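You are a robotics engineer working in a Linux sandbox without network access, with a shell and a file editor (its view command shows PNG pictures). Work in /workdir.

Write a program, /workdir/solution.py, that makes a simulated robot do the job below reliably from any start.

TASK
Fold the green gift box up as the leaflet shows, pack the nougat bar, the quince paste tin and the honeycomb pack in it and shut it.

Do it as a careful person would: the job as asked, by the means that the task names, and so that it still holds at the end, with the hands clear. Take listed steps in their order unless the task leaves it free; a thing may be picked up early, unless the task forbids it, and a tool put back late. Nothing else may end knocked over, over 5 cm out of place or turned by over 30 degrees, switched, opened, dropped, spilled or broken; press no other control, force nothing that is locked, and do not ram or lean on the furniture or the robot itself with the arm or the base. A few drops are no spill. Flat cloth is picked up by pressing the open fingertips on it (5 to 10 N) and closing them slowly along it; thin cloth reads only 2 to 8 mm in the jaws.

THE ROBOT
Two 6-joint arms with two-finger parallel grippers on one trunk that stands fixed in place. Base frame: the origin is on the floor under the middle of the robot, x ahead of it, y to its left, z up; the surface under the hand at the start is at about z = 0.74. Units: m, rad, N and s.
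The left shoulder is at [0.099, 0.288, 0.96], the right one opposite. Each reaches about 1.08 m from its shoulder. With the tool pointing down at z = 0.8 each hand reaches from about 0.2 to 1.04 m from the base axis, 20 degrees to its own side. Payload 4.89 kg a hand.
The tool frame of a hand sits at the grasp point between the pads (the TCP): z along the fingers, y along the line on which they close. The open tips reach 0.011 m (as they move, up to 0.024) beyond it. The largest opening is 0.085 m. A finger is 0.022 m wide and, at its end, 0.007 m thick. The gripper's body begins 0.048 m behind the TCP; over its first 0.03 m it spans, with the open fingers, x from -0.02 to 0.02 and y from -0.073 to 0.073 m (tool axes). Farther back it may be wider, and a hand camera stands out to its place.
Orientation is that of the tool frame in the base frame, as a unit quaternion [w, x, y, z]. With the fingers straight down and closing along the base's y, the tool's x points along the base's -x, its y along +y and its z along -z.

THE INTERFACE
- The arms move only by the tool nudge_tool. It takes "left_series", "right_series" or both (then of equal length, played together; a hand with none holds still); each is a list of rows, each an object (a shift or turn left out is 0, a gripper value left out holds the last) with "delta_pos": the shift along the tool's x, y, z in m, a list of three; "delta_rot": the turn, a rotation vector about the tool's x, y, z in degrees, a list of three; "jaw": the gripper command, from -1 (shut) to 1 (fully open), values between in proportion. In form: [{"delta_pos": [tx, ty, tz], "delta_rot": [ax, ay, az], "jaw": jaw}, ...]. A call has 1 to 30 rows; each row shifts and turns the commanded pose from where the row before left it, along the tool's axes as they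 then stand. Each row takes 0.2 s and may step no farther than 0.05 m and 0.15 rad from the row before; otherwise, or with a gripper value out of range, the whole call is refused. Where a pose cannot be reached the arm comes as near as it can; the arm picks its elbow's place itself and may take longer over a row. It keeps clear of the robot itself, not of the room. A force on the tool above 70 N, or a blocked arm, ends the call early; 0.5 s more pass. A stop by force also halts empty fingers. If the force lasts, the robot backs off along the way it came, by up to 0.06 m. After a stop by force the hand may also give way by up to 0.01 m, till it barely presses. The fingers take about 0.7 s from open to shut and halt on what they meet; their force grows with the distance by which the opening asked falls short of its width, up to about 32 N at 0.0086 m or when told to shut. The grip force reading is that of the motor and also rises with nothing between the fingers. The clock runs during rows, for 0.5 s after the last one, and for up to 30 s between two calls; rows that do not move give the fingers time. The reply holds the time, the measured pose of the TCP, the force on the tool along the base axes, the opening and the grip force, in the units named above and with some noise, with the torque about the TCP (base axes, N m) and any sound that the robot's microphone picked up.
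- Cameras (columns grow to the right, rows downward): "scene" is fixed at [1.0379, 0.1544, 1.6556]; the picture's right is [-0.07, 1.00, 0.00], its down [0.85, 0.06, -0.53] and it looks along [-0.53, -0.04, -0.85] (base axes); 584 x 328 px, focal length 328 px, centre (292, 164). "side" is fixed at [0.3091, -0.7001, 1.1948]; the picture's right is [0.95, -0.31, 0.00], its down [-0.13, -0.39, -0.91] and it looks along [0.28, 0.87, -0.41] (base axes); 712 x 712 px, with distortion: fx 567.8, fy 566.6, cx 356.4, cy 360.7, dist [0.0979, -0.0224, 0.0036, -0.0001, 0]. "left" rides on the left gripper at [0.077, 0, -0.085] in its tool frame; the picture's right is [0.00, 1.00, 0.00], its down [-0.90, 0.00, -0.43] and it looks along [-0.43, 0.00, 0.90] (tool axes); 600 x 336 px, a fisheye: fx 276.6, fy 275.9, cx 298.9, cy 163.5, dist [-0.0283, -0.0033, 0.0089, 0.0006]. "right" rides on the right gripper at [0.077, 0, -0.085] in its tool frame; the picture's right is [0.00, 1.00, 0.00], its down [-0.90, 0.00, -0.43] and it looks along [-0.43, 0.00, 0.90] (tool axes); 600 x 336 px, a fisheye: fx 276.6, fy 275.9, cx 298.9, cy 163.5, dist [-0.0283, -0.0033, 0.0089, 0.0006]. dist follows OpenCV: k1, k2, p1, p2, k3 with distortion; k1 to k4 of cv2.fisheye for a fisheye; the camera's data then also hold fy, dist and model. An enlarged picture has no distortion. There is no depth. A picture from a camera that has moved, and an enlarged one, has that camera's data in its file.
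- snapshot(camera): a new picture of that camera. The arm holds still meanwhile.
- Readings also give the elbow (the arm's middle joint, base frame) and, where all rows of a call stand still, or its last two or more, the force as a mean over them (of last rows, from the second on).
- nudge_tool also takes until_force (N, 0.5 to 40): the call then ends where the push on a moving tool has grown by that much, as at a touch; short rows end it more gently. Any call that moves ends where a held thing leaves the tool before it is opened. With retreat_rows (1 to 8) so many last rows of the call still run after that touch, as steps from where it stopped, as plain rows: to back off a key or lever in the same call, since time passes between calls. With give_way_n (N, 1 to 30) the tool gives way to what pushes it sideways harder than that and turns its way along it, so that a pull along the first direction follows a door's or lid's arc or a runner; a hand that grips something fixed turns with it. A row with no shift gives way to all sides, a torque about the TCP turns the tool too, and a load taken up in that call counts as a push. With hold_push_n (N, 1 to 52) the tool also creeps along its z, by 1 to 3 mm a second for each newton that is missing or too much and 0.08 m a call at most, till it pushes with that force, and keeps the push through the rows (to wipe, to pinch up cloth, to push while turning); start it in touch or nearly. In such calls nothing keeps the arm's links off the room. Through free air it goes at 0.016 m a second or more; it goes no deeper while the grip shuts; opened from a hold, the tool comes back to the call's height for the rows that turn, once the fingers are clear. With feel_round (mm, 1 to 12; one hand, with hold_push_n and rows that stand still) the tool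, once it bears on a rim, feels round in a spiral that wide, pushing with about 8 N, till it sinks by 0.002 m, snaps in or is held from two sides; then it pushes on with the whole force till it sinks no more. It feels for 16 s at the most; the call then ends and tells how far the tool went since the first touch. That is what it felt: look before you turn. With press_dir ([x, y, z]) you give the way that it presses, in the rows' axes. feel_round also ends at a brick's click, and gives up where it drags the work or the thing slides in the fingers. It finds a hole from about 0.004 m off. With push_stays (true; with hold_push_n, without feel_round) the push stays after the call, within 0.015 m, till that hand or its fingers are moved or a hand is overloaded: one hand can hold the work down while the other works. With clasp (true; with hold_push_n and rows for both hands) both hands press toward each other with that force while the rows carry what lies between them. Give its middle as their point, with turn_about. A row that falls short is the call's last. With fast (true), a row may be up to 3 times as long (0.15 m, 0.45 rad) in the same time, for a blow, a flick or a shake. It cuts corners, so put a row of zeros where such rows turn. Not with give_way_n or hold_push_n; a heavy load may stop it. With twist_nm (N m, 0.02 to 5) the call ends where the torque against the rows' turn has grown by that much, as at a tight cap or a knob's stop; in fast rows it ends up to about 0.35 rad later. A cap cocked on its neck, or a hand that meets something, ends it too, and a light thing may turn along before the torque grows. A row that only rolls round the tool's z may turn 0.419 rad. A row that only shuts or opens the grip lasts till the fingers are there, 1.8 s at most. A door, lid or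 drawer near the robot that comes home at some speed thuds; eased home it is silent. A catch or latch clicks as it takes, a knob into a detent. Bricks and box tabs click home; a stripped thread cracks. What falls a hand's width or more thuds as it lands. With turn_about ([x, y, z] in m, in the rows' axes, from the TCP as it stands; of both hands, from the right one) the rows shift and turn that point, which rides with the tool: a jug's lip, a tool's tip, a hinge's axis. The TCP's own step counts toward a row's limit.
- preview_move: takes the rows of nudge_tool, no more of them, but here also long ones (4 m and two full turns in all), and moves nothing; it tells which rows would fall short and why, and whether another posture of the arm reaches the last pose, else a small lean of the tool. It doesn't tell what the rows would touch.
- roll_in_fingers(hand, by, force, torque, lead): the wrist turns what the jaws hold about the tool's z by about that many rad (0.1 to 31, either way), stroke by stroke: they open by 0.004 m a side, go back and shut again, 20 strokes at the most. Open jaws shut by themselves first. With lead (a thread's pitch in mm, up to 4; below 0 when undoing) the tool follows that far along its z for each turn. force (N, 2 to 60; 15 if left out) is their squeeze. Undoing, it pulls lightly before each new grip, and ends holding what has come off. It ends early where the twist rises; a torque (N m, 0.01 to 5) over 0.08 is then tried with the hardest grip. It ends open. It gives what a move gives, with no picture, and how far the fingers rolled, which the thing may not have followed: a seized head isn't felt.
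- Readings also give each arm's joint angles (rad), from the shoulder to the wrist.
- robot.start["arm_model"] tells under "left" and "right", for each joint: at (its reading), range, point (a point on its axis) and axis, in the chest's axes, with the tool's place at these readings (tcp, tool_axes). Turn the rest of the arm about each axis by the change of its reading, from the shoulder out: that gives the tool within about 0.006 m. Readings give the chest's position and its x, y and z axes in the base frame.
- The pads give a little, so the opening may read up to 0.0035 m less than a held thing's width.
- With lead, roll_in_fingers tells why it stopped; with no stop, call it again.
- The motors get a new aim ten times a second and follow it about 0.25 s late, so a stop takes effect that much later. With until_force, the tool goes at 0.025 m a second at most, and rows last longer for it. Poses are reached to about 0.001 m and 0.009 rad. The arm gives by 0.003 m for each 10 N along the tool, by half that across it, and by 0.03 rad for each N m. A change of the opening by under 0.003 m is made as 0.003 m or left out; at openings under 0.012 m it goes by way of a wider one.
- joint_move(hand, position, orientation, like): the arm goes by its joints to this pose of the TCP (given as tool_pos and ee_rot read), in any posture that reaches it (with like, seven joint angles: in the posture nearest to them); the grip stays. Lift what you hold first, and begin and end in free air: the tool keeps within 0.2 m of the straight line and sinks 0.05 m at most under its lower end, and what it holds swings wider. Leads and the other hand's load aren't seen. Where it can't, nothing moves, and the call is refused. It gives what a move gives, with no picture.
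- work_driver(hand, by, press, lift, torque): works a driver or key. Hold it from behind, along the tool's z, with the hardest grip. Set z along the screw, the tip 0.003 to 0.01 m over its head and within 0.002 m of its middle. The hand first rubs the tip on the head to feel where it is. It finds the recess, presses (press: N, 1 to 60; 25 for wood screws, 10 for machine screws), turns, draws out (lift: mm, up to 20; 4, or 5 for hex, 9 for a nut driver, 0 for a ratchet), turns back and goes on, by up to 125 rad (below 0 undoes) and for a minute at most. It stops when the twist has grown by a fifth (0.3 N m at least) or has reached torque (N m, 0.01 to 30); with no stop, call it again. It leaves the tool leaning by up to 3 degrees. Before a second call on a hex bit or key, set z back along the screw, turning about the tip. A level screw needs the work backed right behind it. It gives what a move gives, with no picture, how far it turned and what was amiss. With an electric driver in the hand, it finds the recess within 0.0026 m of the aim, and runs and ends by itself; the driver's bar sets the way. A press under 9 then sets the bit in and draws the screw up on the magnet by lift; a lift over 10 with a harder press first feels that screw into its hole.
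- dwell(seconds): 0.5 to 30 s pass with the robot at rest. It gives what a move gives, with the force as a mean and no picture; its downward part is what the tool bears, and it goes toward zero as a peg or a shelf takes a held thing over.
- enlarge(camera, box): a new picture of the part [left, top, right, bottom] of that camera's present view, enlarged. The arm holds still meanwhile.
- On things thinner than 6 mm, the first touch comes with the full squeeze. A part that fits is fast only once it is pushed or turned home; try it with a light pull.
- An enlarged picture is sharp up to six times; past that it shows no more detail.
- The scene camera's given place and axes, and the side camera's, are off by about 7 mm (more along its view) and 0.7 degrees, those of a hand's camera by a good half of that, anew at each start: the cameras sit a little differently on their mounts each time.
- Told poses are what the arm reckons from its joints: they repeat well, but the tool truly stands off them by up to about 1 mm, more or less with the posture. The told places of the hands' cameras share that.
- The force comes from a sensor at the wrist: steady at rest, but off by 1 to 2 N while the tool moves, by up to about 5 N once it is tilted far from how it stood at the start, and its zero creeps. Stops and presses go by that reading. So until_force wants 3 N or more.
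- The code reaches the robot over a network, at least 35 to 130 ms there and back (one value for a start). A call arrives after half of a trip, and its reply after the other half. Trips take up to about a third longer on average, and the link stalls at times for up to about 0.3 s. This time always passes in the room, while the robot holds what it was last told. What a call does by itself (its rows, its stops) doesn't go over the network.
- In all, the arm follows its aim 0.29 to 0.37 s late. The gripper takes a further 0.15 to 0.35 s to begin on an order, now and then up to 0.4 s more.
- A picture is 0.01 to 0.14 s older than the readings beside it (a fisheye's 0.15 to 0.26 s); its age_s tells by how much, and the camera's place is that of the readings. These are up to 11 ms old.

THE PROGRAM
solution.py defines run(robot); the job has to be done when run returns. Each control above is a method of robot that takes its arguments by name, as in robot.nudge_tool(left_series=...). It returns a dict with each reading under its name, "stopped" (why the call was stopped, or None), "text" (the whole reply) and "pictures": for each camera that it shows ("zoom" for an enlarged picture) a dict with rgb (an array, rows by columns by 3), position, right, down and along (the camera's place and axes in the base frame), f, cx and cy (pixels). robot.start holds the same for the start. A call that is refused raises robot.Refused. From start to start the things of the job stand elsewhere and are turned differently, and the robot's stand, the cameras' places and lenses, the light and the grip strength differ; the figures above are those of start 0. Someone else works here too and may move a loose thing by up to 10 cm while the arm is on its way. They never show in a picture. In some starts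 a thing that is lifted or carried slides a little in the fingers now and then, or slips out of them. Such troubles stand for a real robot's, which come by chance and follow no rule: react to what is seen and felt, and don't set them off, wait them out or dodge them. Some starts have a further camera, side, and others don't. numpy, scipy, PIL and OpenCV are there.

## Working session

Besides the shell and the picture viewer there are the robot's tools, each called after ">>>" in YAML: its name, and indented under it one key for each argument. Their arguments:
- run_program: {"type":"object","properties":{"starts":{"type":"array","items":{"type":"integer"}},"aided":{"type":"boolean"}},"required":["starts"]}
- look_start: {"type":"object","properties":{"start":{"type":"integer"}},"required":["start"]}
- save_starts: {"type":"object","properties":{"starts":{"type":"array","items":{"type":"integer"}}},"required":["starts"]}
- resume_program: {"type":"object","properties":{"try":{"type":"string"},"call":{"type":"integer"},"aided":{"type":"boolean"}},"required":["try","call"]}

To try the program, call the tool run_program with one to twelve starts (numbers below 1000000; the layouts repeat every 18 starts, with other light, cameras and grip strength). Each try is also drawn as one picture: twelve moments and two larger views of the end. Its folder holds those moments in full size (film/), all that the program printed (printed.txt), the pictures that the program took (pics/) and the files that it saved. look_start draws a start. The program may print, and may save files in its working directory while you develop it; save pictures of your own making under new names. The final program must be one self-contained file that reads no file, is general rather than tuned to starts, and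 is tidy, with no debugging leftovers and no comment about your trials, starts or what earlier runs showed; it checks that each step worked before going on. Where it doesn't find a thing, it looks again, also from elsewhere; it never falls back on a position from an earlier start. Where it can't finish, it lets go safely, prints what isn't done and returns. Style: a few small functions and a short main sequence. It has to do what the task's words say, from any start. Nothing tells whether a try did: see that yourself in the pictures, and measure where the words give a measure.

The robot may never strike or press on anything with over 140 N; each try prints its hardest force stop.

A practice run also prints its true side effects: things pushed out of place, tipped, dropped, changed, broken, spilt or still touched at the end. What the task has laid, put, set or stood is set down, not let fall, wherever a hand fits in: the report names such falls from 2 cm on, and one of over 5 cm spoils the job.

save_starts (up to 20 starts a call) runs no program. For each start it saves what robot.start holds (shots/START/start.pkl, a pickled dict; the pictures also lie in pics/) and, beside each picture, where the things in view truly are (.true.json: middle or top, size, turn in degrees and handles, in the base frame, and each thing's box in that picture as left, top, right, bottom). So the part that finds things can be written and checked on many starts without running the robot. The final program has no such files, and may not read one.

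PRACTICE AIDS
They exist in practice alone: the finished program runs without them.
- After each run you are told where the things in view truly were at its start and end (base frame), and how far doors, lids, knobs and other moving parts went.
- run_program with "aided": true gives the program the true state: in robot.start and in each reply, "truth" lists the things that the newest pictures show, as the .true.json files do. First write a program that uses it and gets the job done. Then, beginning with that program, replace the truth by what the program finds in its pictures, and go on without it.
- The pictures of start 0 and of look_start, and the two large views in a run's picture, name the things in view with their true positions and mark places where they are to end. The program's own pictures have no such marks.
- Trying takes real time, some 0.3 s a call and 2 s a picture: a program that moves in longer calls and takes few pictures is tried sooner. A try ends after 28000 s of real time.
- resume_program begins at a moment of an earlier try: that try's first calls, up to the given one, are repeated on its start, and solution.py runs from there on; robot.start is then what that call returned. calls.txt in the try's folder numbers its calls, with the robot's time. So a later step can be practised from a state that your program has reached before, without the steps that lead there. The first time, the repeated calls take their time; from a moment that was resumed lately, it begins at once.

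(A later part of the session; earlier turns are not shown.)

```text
truly, parts that move: green gift box right inner wall turns from 90 (shut) to 0 (open) degrees: 0 at the start, 0 to 131 on the way, 99.4 at the end; green gift box right wall top turns from 90 (shut) to 0 (open) degrees: 0 at the start, -0.7 to 80.5 on the way, 79.9 at the end; green gift box right outer wall turns from 90 (shut) to 0 (open) degrees: 0 at the start, 0 to 90.5 on the way, 89.7 at the end; green gift box right front ear turns from 90 (shut) to 0 (open) degrees: -0 at the start, -57.1 to 153.8 on the way, 89.6 at the end; green gift box right back ear turns from 90 (shut) to 0 (open) degrees: 0 at the start, -39.4 to 149.9 on the way, 89.6 at the end; green gift box right lid wing turns from 90 (shut) to 0 (open) degrees: 0 at the start, 0 to 95.9 on the way, 89 at the end; green gift box front wall turns from 90 (shut) to 0 (open) degrees: 0 at the start, 0 to 154.7 on the way, 89.2 at the end; green gift box back wall turns from 90 (shut) to 0 (open) degrees: -0 at the start, -0 to 151.4 on the way, 91.2 at the end
99 ROW=90 RWT=80 | [0.663, 0.003, 0.741] 3.0 0 L [ 0.1  0.  -0.9] R [-0.2 -0.3  0.8]
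[426s] set down | BW=89 FW=89 LBE=90 LFE=90 LIW=94 LOW=90 LWT=85 RIW=99 ROW=90 RWT=80 | [0.663, 0.003, 0.741] 3.0 0 L [ 0.  -0.2 -0.9] R [0.  0.3 0.7]
   . packed (array([-1.5,  1.4, 39. ]), np.float64(-86.42366790771484))
   . fit 188/188 [112.  76.] 1
   . locate at [663.5   4.4] 2.8 error [0.6 1.4] -0.2 
[442s] pinned | BW=89 FW=89 LBE=90 LFE=90 LIW=94 LOW=90 LWT=85 | [0.663, 0.003, 0.741] 3.0 0 L [-2.6  0.1 12.8] R [ 0.2 -0.6  0.7]
[446s] tuck pinched 2.7 | BW=89 FW=89 LBE=90 LFE=90 LIW=94 LOW=90 LWT=85 lid=-2 | [0.663, 0.003, 0.741] 3.0 0 L [-2.5  0.2 10.9] R [-0.2 -0.9  0.9]
[452s] tuck bent 2.7 | BW=87 FW=89 LBE=90 LFE=90 LIW=94 LOW=90 LWT=85 lid=-5 TF=94 | [0.667, 0.004, 0.741] 4.0 0 L [ 0.5 -0.1 10.4] R [-3.6  2.5  5.2]
[458s] released | LBE=90 LFE=90 LIW=94 LOW=90 LWT=85 lid=-1 ROW=90 RWT=80 TF=52 | [0.667, 0.004, 0.741] 4.0 0 L [ 0.  -1.4 -0.9] R [-1.1  1.6  1.3]
[464s] wings pinched 2.7 2.7 | LBE=90 LIW=94 LLW=-1 LOW=90 LWT=85 lid=-1 RBE=90 RIW=99 ROW=90 RWT=80 | [0.666, 0.004, 0.741] 3.0 0 L [-0.5 -1.6 -0.5] R [ 1.6 -1.1  0. ]
[467s] wings folded 3.2 2.7 | LBE=90 LIW=94 LLW=95 LWT=85 lid=-2 RBE=90 RIW=99 RLW=96 ROW=90 RWT=80 TF=52 | [0.665, 0.004, 0.741] 3.0 0 L [-0.9 -0.2 -0.1] R [-1.3 -0.8  0.2]
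[470s] wings in | LFE=90 LIW=94 LLW=96 LOW=90 LWT=85 RBE=90 RFE=90 RIW=99 RLW=96 ROW=90 RWT=80 | [0.668, 0.004, 0.742] 3.0 0 L [-1.1 -1.7  3.4] R [-1.5  2.   1.6]
[479s] on lid | FW=90 LBE=90 LFE=90 LIW=94 LLW=96 LOW=90 LWT=85 lid=37 RLW=87 RWT=80 TF=52 | [0.666, 0.004, 0.741] 2.0 0 L [-3.  -2.4  2.4] R [ 0.5 -1.2  1. ]
[488s] pinned | BW=91 LBE=90 LFE=90 LIW=94 LLW=87 LOW=90 LWT=85 lid=35 RLW=87 RWT=80 TF=55 | [0.662, 0.004, 0.741] 4.0 0 L [-3.1  0.7 13.4] R [ 2.  -0.6  1.4]
[493s] tuck in | FW=90 LBE=90 LFE=90 LIW=94 LLW=89 LOW=90 LWT=85 lid=70 RLW=89 RWT=80 TF=112 | [0.662, 0.004, 0.741] 4.0 0 L [-2.6  0.7 12.9] R [-2.1  0.1  4.5]
[498s] pressed | FW=89 LBE=90 LFE=90 LIW=94 LLW=89 LOW=90 LWT=85 lid=89 RFE=90 RLW=89 TF=91 | [0.662, 0.004, 0.741] 4.0 0 L [-2.9  0.5 13.8] R [ 0.1 -0.3  4.1]
[502s] shut | FW=89 LBE=90 LFE=90 LIW=94 LLW=89 LOW=90 LWT=85 lid=89 RFE=90 RWT=80 TF=90 | [0.662, 0.004, 0.741] 4.0 0 L [ 0.1 -0.5 -0.6] R [ 0.3 -0.3  0.2]
   . fit 188/188 [112.  76.] 0
   . locate at [662.1   5.1] 3.6 error [0.1 1.1] -0.4 
   . bare 1.00 green 0.00
   . bare 1.00 green 0.00
   . bare 1.00 green 0.00
   . bare 1.00 green 0.00
The box is folded, packed and shut.

start 13: the program ran to its end; ended at 541 s after 332 calls; force stops 0; side effects: none; picture: runs/018_start13/film.png
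truly, at the start (base frame, m): green gift box middle [0.743, 0.037, 0.741], turned 157.0 degrees; nougat bar middle [0.826, -0.435, 0.749], turned -61.0 degrees; green gift box inside top [0.741, 0.033, 0.743], turned 157.0 degrees; quince paste tin middle [0.644, 0.366, 0.749], turned -72.0 degrees; honeycomb pack middle [0.797, 0.449, 0.749], turned -10.0 degrees; green gift box right lid wing middle [0.554, -0.098, 0.741], turned to 0.0 degrees (shut 90.0, open 0.0); green gift box lid middle [0.666, -0.144, 0.741], turned to 0.0 degrees (shut 90.0, open 0.0); green gift box right back ear middle [0.58, 0.0, 0.741], turned to 0.0 degrees (shut 90.0, open 0.0); green gift box tuck flap middle [0.629, -0.23, 0.741], turned to -0.0 degrees (shut 90.0, open 0.0); green gift box right front ear middle [0.657, 0.18, 0.741], turned to -0.0 degrees (shut 90.0, open 0.0); green gift box right inner wall middle [0.548, 0.12, 0.741], turned to -0.0 degrees (shut 90.0, open 0.0); green gift box back wall middle [0.704, -0.054, 0.741], turned to -0.0 degrees (shut 90.0, open 0.0); green gift box right wall top middle [0.58, 0.106, 0.741], turned to -0.0 degrees (shut 90.0, open 0.0); green gift box right outer wall middle [0.613, 0.092, 0.741], turned to -0.0 degrees (shut 90.0, open 0.0); green gift box left lid wing middle [0.777, -0.193, 0.741], turned to 0.0 degrees (shut 90.0, open 0.0); green gift box front wall middle [0.781, 0.128, 0.741], turned to 0.0 degrees (shut 90.0, open 0.0)
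truly, at the end (base frame, m): green gift box middle [0.662, -0.006, 0.741], turned -88.0 degrees; nougat bar middle [0.657, -0.008, 0.752], turned 91.0 degrees; green gift box inside top [0.666, -0.006, 0.743], turned -88.0 degrees; quince paste tin middle [0.659, -0.006, 0.77], turned -89.0 degrees; honeycomb pack middle [0.659, -0.005, 0.788], turned -88.0 degrees; green gift box right wall top middle [0.665, -0.111, 0.807], turned to 79.6 degrees (shut 90.0, open 0.0); green gift box left wall top middle [0.659, 0.099, 0.807], turned to 80.4 degrees (shut 90.0, open 0.0); green gift box right front ear middle [0.628, -0.112, 0.773], turned to 89.6 degrees (shut 90.0, open 0.0); green gift box left front ear middle [0.622, 0.098, 0.773], turned to 89.6 degrees (shut 90.0, open 0.0); green gift box right lid wing middle [0.664, -0.103, 0.78], turned to 89.1 degrees (shut 90.0, open 0.0); green gift box left lid wing middle [0.659, 0.091, 0.78], turned to 89.0 degrees (shut 90.0, open 0.0); green gift box right outer wall middle [0.665, -0.115, 0.774], turned to 89.7 degrees (shut 90.0, open 0.0); green gift box right inner wall middle [0.665, -0.107, 0.776], turned to 99.7 degrees (shut 90.0, open 0.0); green gift box left outer wall middle [0.659, 0.102, 0.774], turned to 89.7 degrees (shut 90.0, open 0.0); green gift box left inner wall middle [0.659, 0.095, 0.776], turned to 98.9 degrees (shut 90.0, open 0.0); green gift box right back ear middle [0.701, -0.11, 0.772], turned to 89.6 degrees (shut 90.0, open 0.0)
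truly, parts that move: green gift box right lid wing turns from 90 (shut) to 0 (open) degrees: 0 at the start, 0 to 95.8 on the way, 89.1 at the end; green gift box lid turns from 90 (shut) to 0 (open) degrees: 0 at the start, -5.3 to 90.4 on the way, 90.4 at the end; green gift box right back ear turns from 90 (shut) to 0 (open) degrees: 0 at the start, -44 to 151.8 on the way, 89.6 at the end; green gift box tuck flap turns from 90 (shut) to 0 (open) degrees: -0 at the start, -0 to 105.2 on the way, 89.3 at the end; green gift box right front ear turns from 90 (shut) to 0 (open) degrees: -0 at the start, -61.8 to 151.8 on the way, 89.6 at the end; green gift box right inner wall turns from 90 (shut) to 0 (open) degrees: -0 at the start, -0 to 130.1 on the way, 99.7 at the end; green gift box back wall turns from 90 (shut) to 0 (open) degrees: -0 at the start, -0 to 152.6 on the way, 91.2 at the end; green gift box right wall top turns from 90 (shut) to 0 (open) degrees: -0 at the start, -0 to 81.1 on the way, 79.6 at the end
LFE=90 LIW=99 LOW=90 LWT=81 RIW=99 ROW=90 RWT=80 | [0.66, -0.007, 0.741] 0.0 0 L [ 0.   0.  -0.8] R [0.1 0.3 0.4]
[457s] set down | BW=89 FW=89 LFE=90 LIW=99 LOW=90 LWT=81 RFE=90 RIW=99 ROW=90 RWT=80 | [0.66, -0.007, 0.741] 0.0 0 L [-0.1 -0.1 -0.8] R [0.1 0.1 0.4]
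   . packed (array([-1.7,  1.3, 39. ]), np.float64(-90.0))
   . fit 185/185 [112.  73.] 1
   . locate at [660.9  -6.1] 0.3 error [0.9 0.9] 0.3 
[473s] pinned | BW=89 FW=89 LBE=90 LFE=90 LIW=99 LOW=90 LWT=81 | [0.66, -0.007, 0.741] 0.0 0 L [-3.5  1.5 13. ] R [ 0.1  0.1 -0.2]
[477s] tuck pinched 2.8 | BW=89 FW=89 LBE=90 LFE=90 LIW=99 LOW=90 LWT=81 lid=-2 | [0.66, -0.007, 0.741] 0.0 0 L [-3.6  2.3 13.9] R [-0.2  0.6  0.3]
[484s] tuck bent 2.8 | BW=87 FW=89 LBE=90 LFE=90 LIW=99 LOW=90 LWT=81 lid=-5 TF=94 | [0.663, -0.007, 0.741] 1.0 0 L [-0.9  1.2 13.1] R [-0.5  0.5  2.6]
[490s] released | LBE=90 LFE=90 LIW=99 LOW=90 LWT=81 lid=-1 ROW=90 RWT=80 TF=52 | [0.663, -0.007, 0.741] 1.0 0 L [-0.5  0.8 -0.8] R [ 1.3  1.3 -0.8]
[495s] wings pinched 2.8 3.2 | LBE=90 LIW=99 LOW=90 LWT=81 lid=-2 RBE=90 RIW=99 ROW=90 RWT=80 | [0.662, -0.006, 0.742] 0.0 0 L [-0.3  0.9 -0.5] R [1.3 0.3 1.9]
[499s] wings folded 3.2 3.2 | LBE=90 LIW=99 LLW=95 LWT=81 lid=-2 RBE=90 RIW=99 RLW=96 ROW=90 RWT=80 TF=52 | [0.663, -0.006, 0.741] 0.0 0 L [ 0.6 -0.6  0. ] R [0.  1.3 2.2]
[501s] wings in | LFE=90 LIW=99 LLW=95 LOW=90 LWT=80 RBE=90 RFE=90 RIW=100 RLW=95 ROW=90 RWT=80 | [0.666, -0.006, 0.741] 0.0 0 L [ 1.5 -2.2  2.3] R [2.6 4.1 2. ]
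[511s] on lid | FW=90 LBE=90 LFE=90 LIW=99 LLW=96 LOW=90 LWT=80 lid=37 RLW=87 RWT=80 TF=52 | [0.664, -0.005, 0.741] 0.0 0 L [1.2 0.1 3.9] R [ 0.  -0.1  1.1]
[519s] pinned | BW=91 LBE=90 LFE=90 LIW=99 LLW=87 LOW=90 LWT=80 lid=35 RLW=87 RWT=80 TF=54 | [0.66, -0.006, 0.741] 1.0 0 L [-5.4  3.5 14.1] R [ 1.6 -0.1  1.2]
[525s] tuck in | FW=90 LBE=90 LFE=90 LIW=99 LLW=89 LOW=90 LWT=80 lid=73 RLW=89 RWT=80 TF=105 | [0.662, -0.006, 0.741] 2.0 0 L [-3.9  1.4 13.9] R [-2.2  0.7  1. ]
[530s] pressed | FW=89 LBE=90 LFE=90 LIW=99 LLW=89 LOW=90 LWT=80 lid=90 RFE=90 RWT=80 TF=89 | [0.662, -0.006, 0.741] 2.0 0 L [-3.3  1.2 13.4] R [1.5 0.1 3.5]
[534s] shut | FW=89 LBE=90 LFE=90 LIW=99 LLW=89 LOW=90 LWT=80 lid=90 RFE=90 RWT=80 TF=89 | [0.662, -0.006, 0.741] 2.0 0 L [-0.2  0.5 -0.5] R [0.1 0.1 0.1]
   . fit 185/185 [112.  73.] 0
   . locate at [662.8  -5.8] 1.8 error [0.8 0.2] -0.2 
   . bare 1.00 green 0.00
   . bare 1.00 green 0.00
   . bare 1.00 green 0.00
   . bare 1.00 green 0.00
The box is folded, packed and shut.

start 1: the program ran to its end; ended at 479 s after 279 calls; force stops 0; side effects: none; picture: runs/018_start1/film.png
truly, at the start (base frame, m): green gift box middle [0.672, 0.016, 0.741], turned -121.0 degrees; nougat bar middle [0.802, -0.479, 0.749], turned 71.0 degrees; green gift box inside top [0.676, 0.014, 0.743], turned -121.0 degrees; quince paste tin middle [0.588, 0.447, 0.749], turned -24.0 degrees; honeycomb pack middle [0.692, 0.326, 0.749], turned -88.0 degrees; green gift box right inner wall middle [0.562, -0.165, 0.741], turned to 0.0 degrees (shut 90.0, open 0.0); green gift box right wall top middle [0.58, -0.135, 0.741], turned to 0.0 degrees (shut 90.0, open 0.0); green gift box right outer wall middle [0.599, -0.104, 0.741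], turned to 0.0 degrees (shut 90.0, open 0.0); green gift box right front ear middle [0.519, -0.048, 0.741], turned to -0.0 degrees (shut 90.0, open 0.0); green gift box right back ear middle [0.686, -0.15, 0.741], turned to 0.0 degrees (shut 90.0, open 0.0); green gift box front wall middle [0.588, 0.068, 0.741], turned to 0.0 degrees (shut 90.0, open 0.0); green gift box right lid wing middle [0.778, -0.19, 0.741], turned to 0.0 degrees (shut 90.0, open 0.0); green gift box back wall middle [0.757, -0.035, 0.741], turned to -0.0 degrees (shut 90.0, open 0.0); green gift box left front ear middle [0.659, 0.182, 0.741], turned to -0.0 degrees (shut 90.0, open 0.0); green gift box left inner wall middle [0.782, 0.198, 0.741], turned to 0.0 degrees (shut 90.0, open 0.0); green gift box left wall top middle [0.764, 0.168, 0.741], turned to 0.0 degrees (shut 90.0, open 0.0)
truly, at the end (base frame, m): green gift box middle [0.606, -0.006, 0.741], turned -87.0 degrees; nougat bar middle [0.602, -0.008, 0.752], turned 92.0 degrees; green gift box inside top [0.61, -0.006, 0.743], turned -87.0 degrees; quince paste tin middle [0.603, -0.005, 0.77], turned -87.0 degrees; honeycomb pack middle [0.604, -0.005, 0.788], turned -87.0 degrees; green gift box right wall top middle [0.611, -0.111, 0.807], turned to 87.0 degrees (shut 90.0, open 0.0); green gift box left wall top middle [0.602, 0.099, 0.807], turned to 79.0 degrees (shut 90.0, open 0.0); green gift box right front ear middle [0.574, -0.112, 0.773], turned to 89.6 degrees (shut 90.0, open 0.0); green gift box left front ear middle [0.565, 0.098, 0.773], turned to 89.6 degrees (shut 90.0, open 0.0); green gift box right lid wing middle [0.61, -0.103, 0.781], turned to 89.0 degrees (shut 90.0, open 0.0); green gift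 box left lid wing middle [0.601, 0.091, 0.781], turned to 89.1 degrees (shut 90.0, open 0.0); green gift box right outer wall middle [0.611, -0.114, 0.774], turned to 89.6 degrees (shut 90.0, open 0.0); green gift box left outer wall middle [0.601, 0.103, 0.774], turned to 89.7 degrees (shut 90.0, open 0.0); green gift box right inner wall middle [0.611, -0.107, 0.775], turned to 92.4 degrees (shut 90.0, open 0.0); green gift box left inner wall middle [0.602, 0.096, 0.776], turned to 100.3 degrees (shut 90.0, open 0.0); green gift box right back ear middle [0.647, -0.109, 0.772], turned to 89.6 degrees (shut 90.0, open 0.0)
truly, parts that move: green gift box right inner wall turns from 90 (shut) to 0 (open) degrees: 0 at the start, 0 to 131.4 on the way, 92.4 at the end; green gift box right wall top turns from 90 (shut) to 0 (open) degrees: 0 at the start, -0.3 to 88.1 on the way, 87 at the end; green gift box right outer wall turns from 90 (shut) to 0 (open) degrees: 0 at the start, 0 to 90.5 on the way, 89.6 at the end; green gift box right front ear turns from 90 (shut) to 0 (open) degrees: -0 at the start, -64.9 to 151.7 on the way, 89.6 at the end; green gift box right back ear turns from 90 (shut) to 0 (open) degrees: 0 at the start, -43.6 to 151.8 on the way, 89.6 at the end; green gift box front wall turns from 90 (shut) to 0 (open) degrees: 0 at the start, 0 to 157.1 on the way, 89.2 at the end; green gift box right lid wing turns from 90 (shut) to 0 (open) degrees: 0 at the start, 0 to 95.6 on the way, 89 at the end; green gift box back wall turns from 90 (shut) to 0 (open) degrees: -0 at the start, -0 to 152.5 on the way, 91.2 at the end
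2 ROW=90 RWT=87 | [0.608, -0.006, 0.741] 1.0 0 L [ 0.2  0.5 -0.7] R [ 0.4  0.  -0.1]
[398s] set down | BW=89 FW=89 LBE=90 LFE=90 LIW=100 LOW=90 LWT=79 RIW=92 ROW=90 RWT=87 | [0.608, -0.006, 0.741] 1.0 0 L [-0.1 -0.3  1.1] R [ 0.4  0.3 -0.2]
   . packed (array([-1. , -1.7, 39. ]), np.float64(-90.0))
   . fit 185/185 [112.  73.] 0
   . locate at [608.2  -5.5] 0.6 error [0.2 0.5] -0.4 
[413s] pinned | BW=89 FW=89 LBE=90 LFE=90 LIW=100 LOW=90 LWT=79 | [0.608, -0.006, 0.741] 1.0 0 L [-3.3  1.7 16. ] R [ 0.1 -0.4 -0.2]
[417s] tuck pinched 2.9 | BW=89 FW=89 LBE=90 LFE=90 LIW=100 LOW=90 LWT=79 lid=-2 | [0.608, -0.006, 0.741] 1.0 0 L [-3.4  1.8 16.4] R [ 0.4 -0.6  0.1]
[423s] tuck bent 2.9 | BW=87 FW=89 LBE=90 LFE=90 LIW=100 LOW=90 LWT=79 lid=-5 TF=94 | [0.61, -0.006, 0.741] 1.0 0 L [-0.2  0.4 15. ] R [-0.1  8.4  1.2]
[430s] released | LBE=90 LFE=90 LIW=100 LOW=90 LWT=79 lid=-1 ROW=90 RWT=87 TF=52 | [0.61, -0.006, 0.741] 1.0 0 L [0.  0.5 0.8] R [ 0.4  3.8 -1.9]
[435s] wings pinched 2.9 2.9 | LBE=90 LIW=100 LOW=90 LWT=79 lid=-2 RBE=90 RIW=92 ROW=90 RWT=87 | [0.61, -0.006, 0.742] 1.0 0 L [0.9 0.2 2. ] R [ 0.1  3.1 -1.9]
[438s] wings folded 2.9 3.2 | LBE=90 LIW=100 LLW=96 LOW=90 LWT=79 lid=-2 RBE=90 RIW=92 RLW=96 RWT=87 TF=52 | [0.611, -0.005, 0.741] 1.0 0 L [-0.5 -1.2 -1.8] R [-1.   1.3  1.3]
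[441s] wings in | LBE=90 LFE=90 LIW=100 LLW=95 LOW=90 LWT=79 RFE=90 RIW=92 RLW=95 ROW=90 RWT=87 | [0.613, -0.006, 0.741] 1.0 0 L [ 0.9 -2.9  0.1] R [ 1.9  7.1 -1.5]
[451s] on lid | FW=90 LBE=90 LFE=90 LIW=100 LLW=96 LOW=90 LWT=79 lid=37 RLW=87 RWT=87 TF=52 | [0.612, -0.005, 0.741] 0.0 0 L [-1.2  1.2 -1.2] R [ 1.7 -0.7  0.5]
[459s] pinned | BW=91 LBE=90 LFE=90 LIW=100 LLW=87 LOW=90 LWT=79 lid=35 RLW=87 RWT=87 TF=54 | [0.606, -0.006, 0.741] 3.0 0 L [-3.8  3.1 15.6] R [ 3.3 -0.4  1.2]
[464s] tuck in | FW=90 LBE=90 LFE=90 LIW=100 LLW=89 LOW=90 LWT=79 lid=71 RLW=89 RWT=87 TF=114 | [0.606, -0.006, 0.741] 3.0 0 L [-2.8  1.7 15.2] R [-1.3  3.3  1.5]
[468s] pressed | FW=89 LBE=90 LFE=90 LIW=100 LLW=89 LOW=90 LWT=79 lid=90 RFE=90 RWT=87 TF=90 | [0.606, -0.006, 0.741] 3.0 0 L [-2.9  1.8 15.5] R [ 0.9 -0.9  2.9]
[472s] shut | FW=89 LBE=90 LFE=90 LIW=100 LLW=89 LOW=90 LWT=79 lid=90 RFE=90 RWT=87 TF=90 | [0.606, -0.006, 0.741] 3.0 0 L [ 0.9  0.2 -0.1] R [ 0.4 -0.4 -0.4]
   . fit 188/188 [112.  76.] 0
   . locate at [606.7  -5.3] 2.5 error [0.8 0.6] -0.5 
   . bare 1.00 green 0.00
   . bare 1.00 green 0.00
   . bare 1.00 green 0.00
   . bare 1.00 green 0.00
The box is folded, packed and shut.

start 3: the program ran to its end; ended at 173 s after 96 calls; force stops 0; side effects: none; picture: runs/018_start3/film.png
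truly, at the start (base frame, m): green gift box middle [0.648, -0.067, 0.741], turned -97.0 degrees; nougat bar middle [0.653, -0.518, 0.749], turned -166.0 degrees; green gift box inside top [0.652, -0.068, 0.743], turned -97.0 degrees; quince paste tin middle [0.545, 0.288, 0.749], turned 118.0 degrees; honeycomb pack middle [0.744, 0.23, 0.749], turned 116.0 degrees; green gift box right back ear middle [0.729, -0.213, 0.741], turned to 0.0 degrees (shut 90.0, open 0.0); green gift box right inner wall middle [0.623, -0.278, 0.741], turned to 0.0 degrees (shut 90.0, open 0.0); green gift box right wall top middle [0.627, -0.243, 0.741], turned to 0.0 degrees (shut 90.0, open 0.0); green gift box right outer wall middle [0.631, -0.207, 0.741], turned to 0.0 degrees (shut 90.0, open 0.0); green gift box right lid wing middle [0.83, -0.212, 0.741], turned to 0.0 degrees (shut 90.0, open 0.0); green gift box back wall middle [0.747, -0.079, 0.741], turned to -0.0 degrees (shut 90.0, open 0.0); green gift box left inner wall middle [0.674, 0.143, 0.741], turned to 0.0 degrees (shut 90.0, open 0.0); green gift box right front ear middle [0.535, -0.189, 0.741], turned to -0.0 degrees (shut 90.0, open 0.0); green gift box lid middle [0.843, -0.091, 0.741], turned to -0.0 degrees (shut 90.0, open 0.0); green gift box left wall top middle [0.67, 0.108, 0.741], turned to 0.0 degrees (shut 90.0, open 0.0); green gift box left front ear middle [0.568, 0.078, 0.741], turned to -0.0 degrees (shut 90.0, open 0.0)
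truly, at the end (base frame, m): green gift box middle [0.549, -0.003, 0.741], turned -90.0 degrees; nougat bar middle [0.653, -0.518, 0.749], turned -166.0 degrees; green gift box inside top [0.553, -0.003, 0.743], turned -90.0 degrees; quince paste tin middle [0.549, 0.44, 0.749], turned -180.0 degrees; honeycomb pack middle [0.758, 0.44, 0.749], turned 180.0 degrees; green gift box left lid wing middle [0.611, 0.118, 0.873], turned to 0.1 degrees (shut 90.0, open 0.0); green gift box left wall top middle [0.549, 0.173, 0.742], turned to 0.8 degrees (shut 90.0, open 0.0); green gift box left inner wall middle [0.549, 0.209, 0.742], turned to 0.0 degrees (shut 90.0, open 0.0); green gift box left outer wall middle [0.549, 0.138, 0.741], turned to -0.0 degrees (shut 90.0, open 0.0); green gift box left front ear middle [0.465, 0.126, 0.773], turned to -34.6 degrees (shut 90.0, open 0.0); green gift box left back ear middle [0.628, 0.129, 0.773], turned to -24.8 degrees (shut 90.0, open 0.0); green gift box right lid wing middle [0.612, -0.125, 0.873], turned to 0.0 degrees (shut 90.0, open 0.0); green gift box lid middle [0.612, -0.003, 0.871], turned to 1.2 degrees (shut 90.0, open 0.0); green gift box front wall middle [0.483, -0.004, 0.774], turned to 89.6 degrees (shut 90.0, open 0.0); green gift box back wall middle [0.615, -0.003, 0.774], turned to 91.3 degrees (shut 90.0, open 0.0); green gift box tuck flap middle [0.607, -0.003, 0.965], turned to 0.0 degrees (shut 90.0, open 0.0)
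truly, parts that move: green gift box right back ear turns from 90 (shut) to 0 (open) degrees: 0 at the start, -50.6 to 0.1 on the way, -24.8 at the end; green gift box right inner wall turns from 90 (shut) to 0 (open) degrees: 0 at the start, 0 to 0.2 on the way, 0.2 at the end; green gift box right wall top turns from 90 (shut) to 0 (open) degrees: 0 at the start, 0 to 0 on the way, 0 at the end; green gift box right outer wall turns from 90 (shut) to 0 (open) degrees: 0 at the start, 0 to 0.6 on the way, 0.1 at the end; green gift box right lid wing turns from 90 (shut) to 0 (open) degrees: 0 at the start, 0 to 0 on the way, 0 at the end; green gift box back wall turns from 90 (shut) to 0 (open) degrees: -0 at the start, -0 to 153.9 on the way, 91.3 at the end; green gift box left inner wall turns from 90 (shut) to 0 (open) degrees: 0 at the start, 0 to 0 on the way, 0 at the end; green gift box right front ear turns from 90 (shut) to 0 (open) degrees: -0 at the start, -67.2 to -0 on the way, -34.7 at the end
[0.648, -0.067, 0.741] -7.0 0 L [-0.1 -0.3 -1.2] R [-0.2  0.3 -0.2]
[29s] set down |  | [0.648, -0.067, 0.741] -7.0 0 L [ 0.2 -0.2  0.2] R [-0.4  0.2  0. ]
   . good honeycomb pack error [0.9 0.6] 0.6
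[40s] taken 54.3 10.6 |  | [0.648, -0.067, 0.741] -7.0 0 L [ 0.4 -0.4 -0.4] R [0.  0.5 0.2]
[42s] carried 54.3 True |  | [0.648, -0.067, 0.741] -7.0 0 L [ 0.1 -0.6 -0.7] R [-0.1  0.4  0.9]
[45s] set down |  | [0.648, -0.067, 0.741] -7.0 0 L [ 0.5 -0.2 -0.4] R [-0.1  0.1  0.9]
   . fit 252/267 [180.7  71.3] 0
   . locate at [646.9 -66.9] -7.0 error [-1.1 -0. ] 0.0 
[54s] pressing |  | [0.648, -0.067, 0.741] -7.0 0 L [-0.8  3.6  6.3] R [-1.8 -0.1 10. ]
[57s] slid |  | [0.566, -0.007, 0.741] -2.0 0 L [3.8 2.  5.6] R [-3.  -2.4 10.7]
   . fit 178/192 [106.3  71.7] 0
   . locate at [564.2  -6. ] -2.3 error [-1.8 -0. ] -0.3 
[63s] pressing |  | [0.566, -0.006, 0.741] -2.0 0 L [-1.7  0.9  7.3] R [-4.6  0.2 11. ]
[64s] slid |  | [0.554, -0.002, 0.741] -1.0 0 L [4.8 0.6 6.2] R [ 2.  -2.8 11.2]
   . fit 180/190 [116.6  63.4] 0
   . locate at [550.7  -1.1] -0.5 error [-1.3 -0.1] 0.5 
[77s] lifted | BW=66 FW=5 | [0.592, -0.002, 0.803] 0.0 66 L [-1.2  4.4 17.7] R [-2.4  0.1 -1.7]
[82s] held | BW=23 FW=1 | [0.552, -0.002, 0.741] 0.0 0 L [-4.8  7.6 21.6] R [-0.2  0.3 -0.8]
[95s] over | BW=23 FW=158 LFE=-67 RFE=-67 | [0.556, -0.004, 0.741] 1.0 0 L [ 1.8  2.8 18.7] R [-3.6  1.5 10.9]
   . fit 36/36 [25.9 10.1] 0
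   . inspect at [554.3  -4.2] 1.2 error [-1.7 -0.2] 0.2 
   . bare 1.00 green 0.00
[119s] over | BW=153 FW=90 LBE=-46 LFE=-35 LWT=1 RBE=-46 | [0.552, -0.006, 0.741] 1.0 0 L [-2.5  3.5 15.8] R [ 8.2  0.9 18.5]
[125s] released | BW=87 FW=90 LBE=-20 LFE=-35 LWT=1 RBE=-20 | [0.551, -0.006, 0.742] 1.0 0 L [-2.7  3.4 16.2] R [0.7 0.8 0.4]
   . bare 0.05 green 0.00
[139s] over | BW=154 FW=90 LBE=-51 LFE=-35 LWT=1 lid=-1 RBE=-51 | [0.551, -0.007, 0.741] 0.0 0 L [-2.2  2.5 15.9] R [ 6.6  1.  11.9]
[145s] released | BW=91 FW=90 LBE=-24 LFE=-35 LWT=1 RBE=-24 | [0.55, -0.007, 0.742] 0.0 0 L [-2.3  2.9 16.2] R [0.7 0.5 1.1]
   . bare 0.04 green 0.00
[159s] over | BW=154 FW=90 LBE=-50 LFE=-35 LWT=1 RBE=-50 | [0.55, -0.007, 0.741] 0.0 0 L [-2.  2. 16.] R [ 5.9  1.8 10. ]
[165s] released | BW=92 FW=90 LBE=-25 LFE=-35 LWT=1 lid=1 RBE=-25 | [0.55, -0.007, 0.742] 0.0 0 L [-2.   1.7 15.7] R [ 0.1 -0.1  0.4]
   . bare 0.02 green 0.00
Stopped because the back wall does not stand. Not done: fold the box, pack the nougat bar, pack the quince paste tin, pack the honeycomb pack, shut the box.

start 4: the program ran to its end; ended at 478 s after 275 calls; force stops 0; side effects: none; picture: runs/018_start4/film.png
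truly, at the start (base frame, m): green gift box middle [0.699, 0.144, 0.741], turned -159.0 degrees; nougat bar middle [0.695, -0.258, 0.749], turned -22.0 degrees; green gift box inside top [0.7, 0.14, 0.743], turned -159.0 degrees; quince paste tin middle [0.53, 0.494, 0.749], turned -121.0 degrees; honeycomb pack middle [0.816, 0.47, 0.749], turned -141.0 degrees; green gift box right lid wing middle [0.654, -0.084, 0.741], turned to 0.0 degrees (shut 90.0, open 0.0); green gift box tuck flap middle [0.801, -0.128, 0.741], turned to -0.0 degrees (shut 90.0, open 0.0); green gift box lid middle [0.768, -0.04, 0.741], turned to 0.0 degrees (shut 90.0, open 0.0); green gift box right back ear middle [0.607, 0.005, 0.741], turned to 0.0 degrees (shut 90.0, open 0.0); green gift box back wall middle [0.734, 0.051, 0.741], turned to -0.0 degrees (shut 90.0, open 0.0); green gift box right outer wall middle [0.567, 0.095, 0.741], turned to 0.0 degrees (shut 90.0, open 0.0); green gift box right wall top middle [0.533, 0.082, 0.741], turned to 0.0 degrees (shut 90.0, open 0.0); green gift box right inner wall middle [0.5, 0.07, 0.741], turned to 0.0 degrees (shut 90.0, open 0.0); green gift box left lid wing middle [0.882, 0.001, 0.741], turned to 0.0 degrees (shut 90.0, open 0.0); green gift box front wall middle [0.664, 0.237, 0.741], turned to 0.0 degrees (shut 90.0, open 0.0); green gift box left front ear middle [0.791, 0.283, 0.741], turned to -0.0 degrees (shut 90.0, open 0.0)
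truly, at the end (base frame, m): green gift box middle [0.618, 0.0, 0.741], turned -89.0 degrees; nougat bar middle [0.614, -0.001, 0.752], turned 91.0 degrees; green gift box inside top [0.622, 0.0, 0.743], turned -89.0 degrees; quince paste tin middle [0.614, 0.001, 0.77], turned 91.0 degrees; honeycomb pack middle [0.614, 0.004, 0.788], turned 91.0 degrees; green gift box right wall top middle [0.619, -0.105, 0.806], turned to 92.7 degrees (shut 90.0, open 0.0); green gift box left wall top middle [0.617, 0.105, 0.807], turned to 85.7 degrees (shut 90.0, open 0.0); green gift box right front ear middle [0.582, -0.105, 0.773], turned to 89.6 degrees (shut 90.0, open 0.0); green gift box left front ear middle [0.58, 0.105, 0.773], turned to 89.6 degrees (shut 90.0, open 0.0); green gift box right lid wing middle [0.619, -0.098, 0.78], turned to 88.2 degrees (shut 90.0, open 0.0); green gift box left lid wing middle [0.617, 0.097, 0.78], turned to 89.1 degrees (shut 90.0, open 0.0); green gift box right outer wall middle [0.619, -0.109, 0.774], turned to 89.6 degrees (shut 90.0, open 0.0); green gift box left outer wall middle [0.617, 0.109, 0.774], turned to 89.6 degrees (shut 90.0, open 0.0); green gift box right inner wall middle [0.619, -0.102, 0.774], turned to 87.4 degrees (shut 90.0, open 0.0); green gift box left inner wall middle [0.617, 0.101, 0.775], turned to 93.7 degrees (shut 90.0, open 0.0); green gift box right back ear middle [0.655, -0.105, 0.772], turned to 89.6 degrees (shut 90.0, open 0.0)
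truly, parts that move: green gift box right lid wing turns from 90 (shut) to 0 (open) degrees: 0 at the start, 0 to 96.2 on the way, 88.2 at the end; green gift box tuck flap turns from 90 (shut) to 0 (open) degrees: -0 at the start, -0 to 111.2 on the way, 89.4 at the end; green gift box lid turns from 90 (shut) to 0 (open) degrees: 0 at the start, -5.8 to 90.3 on the way, 90.3 at the end; green gift box right back ear turns from 90 (shut) to 0 (open) degrees: 0 at the start, -42.4 to 150.6 on the way, 89.6 at the end; green gift box back wall turns from 90 (shut) to 0 (open) degrees: -0 at the start, -0 to 152.2 on the way, 91.2 at the end; green gift box right outer wall turns from 90 (shut) to 0 (open) degrees: 0 at the start, 0 to 90.5 on the way, 89.6 at the end; green gift box right wall top turns from 90 (shut) to 0 (open) degrees: 0 at the start, -0.3 to 94.3 on the way, 92.7 at the end; green gift box right inner wall turns from 90 (shut) to 0 (open) degrees: 0 at the start, 0 to 131.4 on the way, 87.4 at the end
86 ROW=90 RWT=93 | [0.619, -0.001, 0.741] 0.0 0 L [-0.3  0.1 -0.7] R [-0.3  0.   0. ]
[396s] set down | BW=89 FW=89 LFE=90 LIW=93 LOW=90 LWT=86 RFE=90 RIW=86 ROW=90 RWT=93 | [0.619, -0.001, 0.741] 0.0 0 L [-0.2  0.2  0.9] R [-0.2  0.1 -0.1]
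   . packed (array([-1.1,  1.2, 39. ]), np.float64(-89.99999999999997))
   . fit 188/188 [112.  76.] 1
   . locate at [619.8   0.3] -0.4 error [0.8 1.3] -0.4 
[411s] pinned | BW=89 FW=89 LBE=90 LFE=90 LIW=93 LOW=90 LWT=86 | [0.619, -0.001, 0.741] 0.0 0 L [-4.2  1.4 13.6] R [-0.6  0.  -0.3]
[415s] tuck pinched 2.9 | BW=89 FW=89 LBE=90 LFE=90 LIW=93 LOW=90 LWT=86 lid=-2 TF=1 | [0.619, -0.001, 0.741] 0.0 0 L [-4.4  2.  14.5] R [-0.4 -0.5 -0.2]
[422s] tuck bent 2.9 | BW=87 FW=89 LBE=90 LFE=90 LIW=93 LOW=90 LWT=86 lid=-6 TF=95 | [0.621, -0.001, 0.741] 0.0 0 L [-0.9  1.1 13.5] R [-4.7  0.3  3.7]
[428s] released | LBE=90 LFE=90 LIW=93 LOW=90 LWT=86 lid=-1 ROW=90 RWT=93 TF=53 | [0.621, -0.001, 0.741] 0.0 0 L [-0.7  1.   0.1] R [-2.2 -0.4  0.4]
[434s] wings pinched 2.9 2.9 | LBE=90 LIW=93 LLW=-1 LOW=90 LWT=86 lid=-1 RBE=90 RIW=86 ROW=90 RWT=93 | [0.621, 0.0, 0.741] 0.0 0 L [-1.5  0.8  0.5] R [ 1.5 -0.9 -0.8]
[437s] wings folded 2.9 2.9 | LBE=90 LIW=93 LLW=95 LWT=86 lid=-2 RBE=90 RIW=86 RLW=96 ROW=90 RWT=93 TF=53 | [0.621, 0.0, 0.741] 0.0 0 L [ 0.3  0.6 -2.4] R [-1.5 -1.3  2.5]
[440s] wings in | LFE=90 LIW=94 LLW=96 LOW=90 LWT=86 RBE=90 RFE=90 RIW=86 RLW=96 ROW=90 RWT=93 | [0.624, 0.0, 0.741] 0.0 0 L [ 3.5 -1.8 -1.4] R [-1.7 -0.5  2.4]
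[449s] on lid | FW=90 LBE=90 LFE=90 LIW=94 LLW=96 LOW=90 LWT=86 lid=37 RLW=87 RWT=93 TF=53 | [0.622, 0.0, 0.741] -1.0 0 L [ 3.5 -1.5 -0.9] R [ 0.6 -0.1 -0.9]
[458s] pinned | BW=91 LBE=90 LFE=90 LIW=94 LLW=86 LOW=90 LWT=86 lid=34 RLW=86 RWT=93 TF=56 | [0.618, 0.0, 0.741] 0.0 0 L [-2.8  3.1 12.9] R [ 1.5  0.  -0.6]
[463s] tuck in | FW=90 LBE=90 LFE=90 LIW=94 LLW=89 LOW=90 LWT=86 lid=71 RLW=89 RWT=93 TF=111 | [0.618, 0.0, 0.741] 1.0 0 L [-3.9  1.1 13.9] R [-2.7  0.5  4. ]
[467s] pressed | FW=89 LBE=90 LFE=90 LIW=94 LLW=89 LOW=90 LWT=86 lid=90 RFE=90 RWT=93 TF=89 | [0.618, 0.0, 0.741] 1.0 0 L [-3.8  1.  13.9] R [ 1.8 -0.1  2.8]
[472s] shut | FW=89 LBE=90 LFE=90 LIW=94 LLW=89 LOW=90 LWT=86 lid=90 RFE=90 RWT=93 TF=89 | [0.618, 0.0, 0.741] 1.0 0 L [-0.6 -0.3 -0.1] R [-0.1 -0.  -0.5]
   . fit 188/188 [112.  76.] 0
   . locate at [619.5   1. ] 0.4 error [1.5 1. ] -0.6 
   . bare 1.00 green 0.00
   . bare 1.00 green 0.00
   . bare 1.00 green 0.00
   . bare 1.00 green 0.00
The box is folded, packed and shut.

start 7: the program ran to its end; ended at 473 s after 285 calls; force stops 0; side effects: none; picture: runs/018_start7/film.png
truly, at the start (base frame, m): green gift box middle [0.575, -0.001, 0.741], turned -59.0 degrees; nougat bar middle [0.556, -0.389, 0.749], turned 51.0 degrees; green gift box inside top [0.578, 0.001, 0.743], turned -59.0 degrees; quince paste tin middle [0.579, 0.404, 0.749], turned 152.0 degrees; honeycomb pack middle [0.715, 0.42, 0.749], turned -159.0 degrees; green gift box right front ear middle [0.559, -0.167, 0.741], turned to -0.0 degrees (shut 90.0, open 0.0); green gift box front wall middle [0.49, -0.051, 0.741], turned to 0.0 degrees (shut 90.0, open 0.0); green gift box right outer wall middle [0.646, -0.122, 0.741], turned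 to 0.0 degrees (shut 90.0, open 0.0); green gift box right wall top middle [0.665, -0.153, 0.741], turned to 0.0 degrees (shut 90.0, open 0.0); green gift box left inner wall middle [0.467, 0.182, 0.741], turned to 0.0 degrees (shut 90.0, open 0.0); green gift box left back ear middle [0.591, 0.165, 0.741], turned to 0.0 degrees (shut 90.0, open 0.0); green gift box right inner wall middle [0.683, -0.184, 0.741], turned to 0.0 degrees (shut 90.0, open 0.0); green gift box left wall top middle [0.485, 0.152, 0.741], turned to 0.0 degrees (shut 90.0, open 0.0); green gift box left lid wing middle [0.684, 0.204, 0.741], turned to 0.0 degrees (shut 90.0, open 0.0); green gift box left outer wall middle [0.503, 0.121, 0.741], turned to 0.0 degrees (shut 90.0, open 0.0); green gift box right back ear middle [0.728, -0.067, 0.741], turned to 0.0 degrees (shut 90.0, open 0.0)
truly, at the end (base frame, m): green gift box middle [0.615, 0.001, 0.741], turned -89.0 degrees; nougat bar middle [0.609, 0.0, 0.752], turned 92.0 degrees; green gift box inside top [0.619, 0.001, 0.743], turned -89.0 degrees; quince paste tin middle [0.61, -0.001, 0.77], turned 91.0 degrees; honeycomb pack middle [0.611, 0.002, 0.788], turned 91.0 degrees; green gift box right wall top middle [0.617, -0.104, 0.806], turned to 93.2 degrees (shut 90.0, open 0.0); green gift box left wall top middle [0.612, 0.106, 0.807], turned to 80.3 degrees (shut 90.0, open 0.0); green gift box right front ear middle [0.58, -0.105, 0.773], turned to 89.6 degrees (shut 90.0, open 0.0); green gift box left front ear middle [0.575, 0.105, 0.773], turned to 89.6 degrees (shut 90.0, open 0.0); green gift box right lid wing middle [0.616, -0.097, 0.78], turned to 88.0 degrees (shut 90.0, open 0.0); green gift box left lid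 wing middle [0.612, 0.098, 0.78], turned to 89.1 degrees (shut 90.0, open 0.0); green gift box right outer wall middle [0.617, -0.107, 0.774], turned to 89.6 degrees (shut 90.0, open 0.0); green gift box left outer wall middle [0.612, 0.11, 0.774], turned to 89.7 degrees (shut 90.0, open 0.0); green gift box right inner wall middle [0.617, -0.101, 0.774], turned to 87.2 degrees (shut 90.0, open 0.0); green gift box left inner wall middle [0.612, 0.102, 0.776], turned to 99.0 degrees (shut 90.0, open 0.0); green gift box right back ear middle [0.653, -0.103, 0.772], turned to 89.6 degrees (shut 90.0, open 0.0)
truly, parts that move: green gift box right front ear turns from 90 (shut) to 0 (open) degrees: -0 at the start, -67.2 to 153.2 on the way, 89.6 at the end; green gift box front wall turns from 90 (shut) to 0 (open) degrees: 0 at the start, 0 to 157.8 on the way, 89.2 at the end; green gift box right outer wall turns from 90 (shut) to 0 (open) degrees: 0 at the start, 0 to 90.5 on the way, 89.6 at the end; green gift box right wall top turns from 90 (shut) to 0 (open) degrees: 0 at the start, -0.3 to 94.6 on the way, 93.2 at the end; green gift box left inner wall turns from 90 (shut) to 0 (open) degrees: 0 at the start, 0 to 131.6 on the way, 99 at the end; green gift box left back ear turns from 90 (shut) to 0 (open) degrees: 0 at the start, -50.2 to 148.7 on the way, 89.6 at the end; green gift box right inner wall turns from 90 (shut) to 0 (open) degrees: 0 at the start, 0 to 132.5 on the way, 87.2 at the end; green gift box left wall top turns from 90 (shut) to 0 (open) degrees: 0 at the start, -0.8 to 82.6 on the way, 80.3 at the end
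W=90 LWT=80 RFE=90 RIW=86 ROW=90 RWT=93 | [0.62, 0.0, 0.741] 0.0 0 L [ 0.1  0.2 -0.5] R [-0.2 -0.1  0.7]
[393s] set down | BW=89 FW=89 LFE=90 LIW=99 LOW=90 LWT=80 RFE=90 RIW=86 ROW=90 RWT=93 | [0.62, 0.0, 0.741] 0.0 0 L [ 0.1 -0.7 -0.7] R [-0.1 -0.3  0.4]
   . packed (array([-1.7,  0.5, 39. ]), np.float64(-90.0))
   . fit 188/188 [112.  76.] 1
   . locate at [619.    0.4] -0.1 error [-1.   0.4] -0.1 
[408s] pinned | BW=89 FW=89 LBE=90 LFE=90 LIW=99 LOW=90 LWT=80 | [0.62, 0.0, 0.741] 0.0 0 L [-3.   0.6 11.6] R [-0.3 -0.2  0.2]
[411s] tuck pinched 2.9 | BW=89 FW=89 LBE=90 LFE=90 LIW=99 LOW=90 LWT=80 lid=-2 | [0.62, 0.0, 0.741] 0.0 0 L [-3.1  0.6 11.8] R [-0.1 -0.2  0.1]
[418s] tuck bent 2.9 | BW=87 FW=89 LBE=90 LFE=90 LIW=99 LOW=90 LWT=80 lid=-4 TF=93 | [0.623, 0.0, 0.741] 1.0 0 L [-0.2 -0.2 11.1] R [-1.8  0.4  1.9]
[424s] released | LBE=90 LFE=90 LIW=99 LOW=90 LWT=80 lid=-1 ROW=90 RWT=93 TF=52 | [0.623, 0.0, 0.741] 1.0 0 L [-0.3 -1.5 -1. ] R [-0.3  0.3 -0.5]
[429s] wings pinched 2.9 3.2 | LBE=90 LIW=99 LLW=-1 LOW=90 LWT=80 lid=-1 RBE=90 RIW=86 ROW=90 RWT=93 | [0.621, 0.001, 0.742] 0.0 0 L [-0.4 -0.7 -0.5] R [-0.2 -0.3  0.1]
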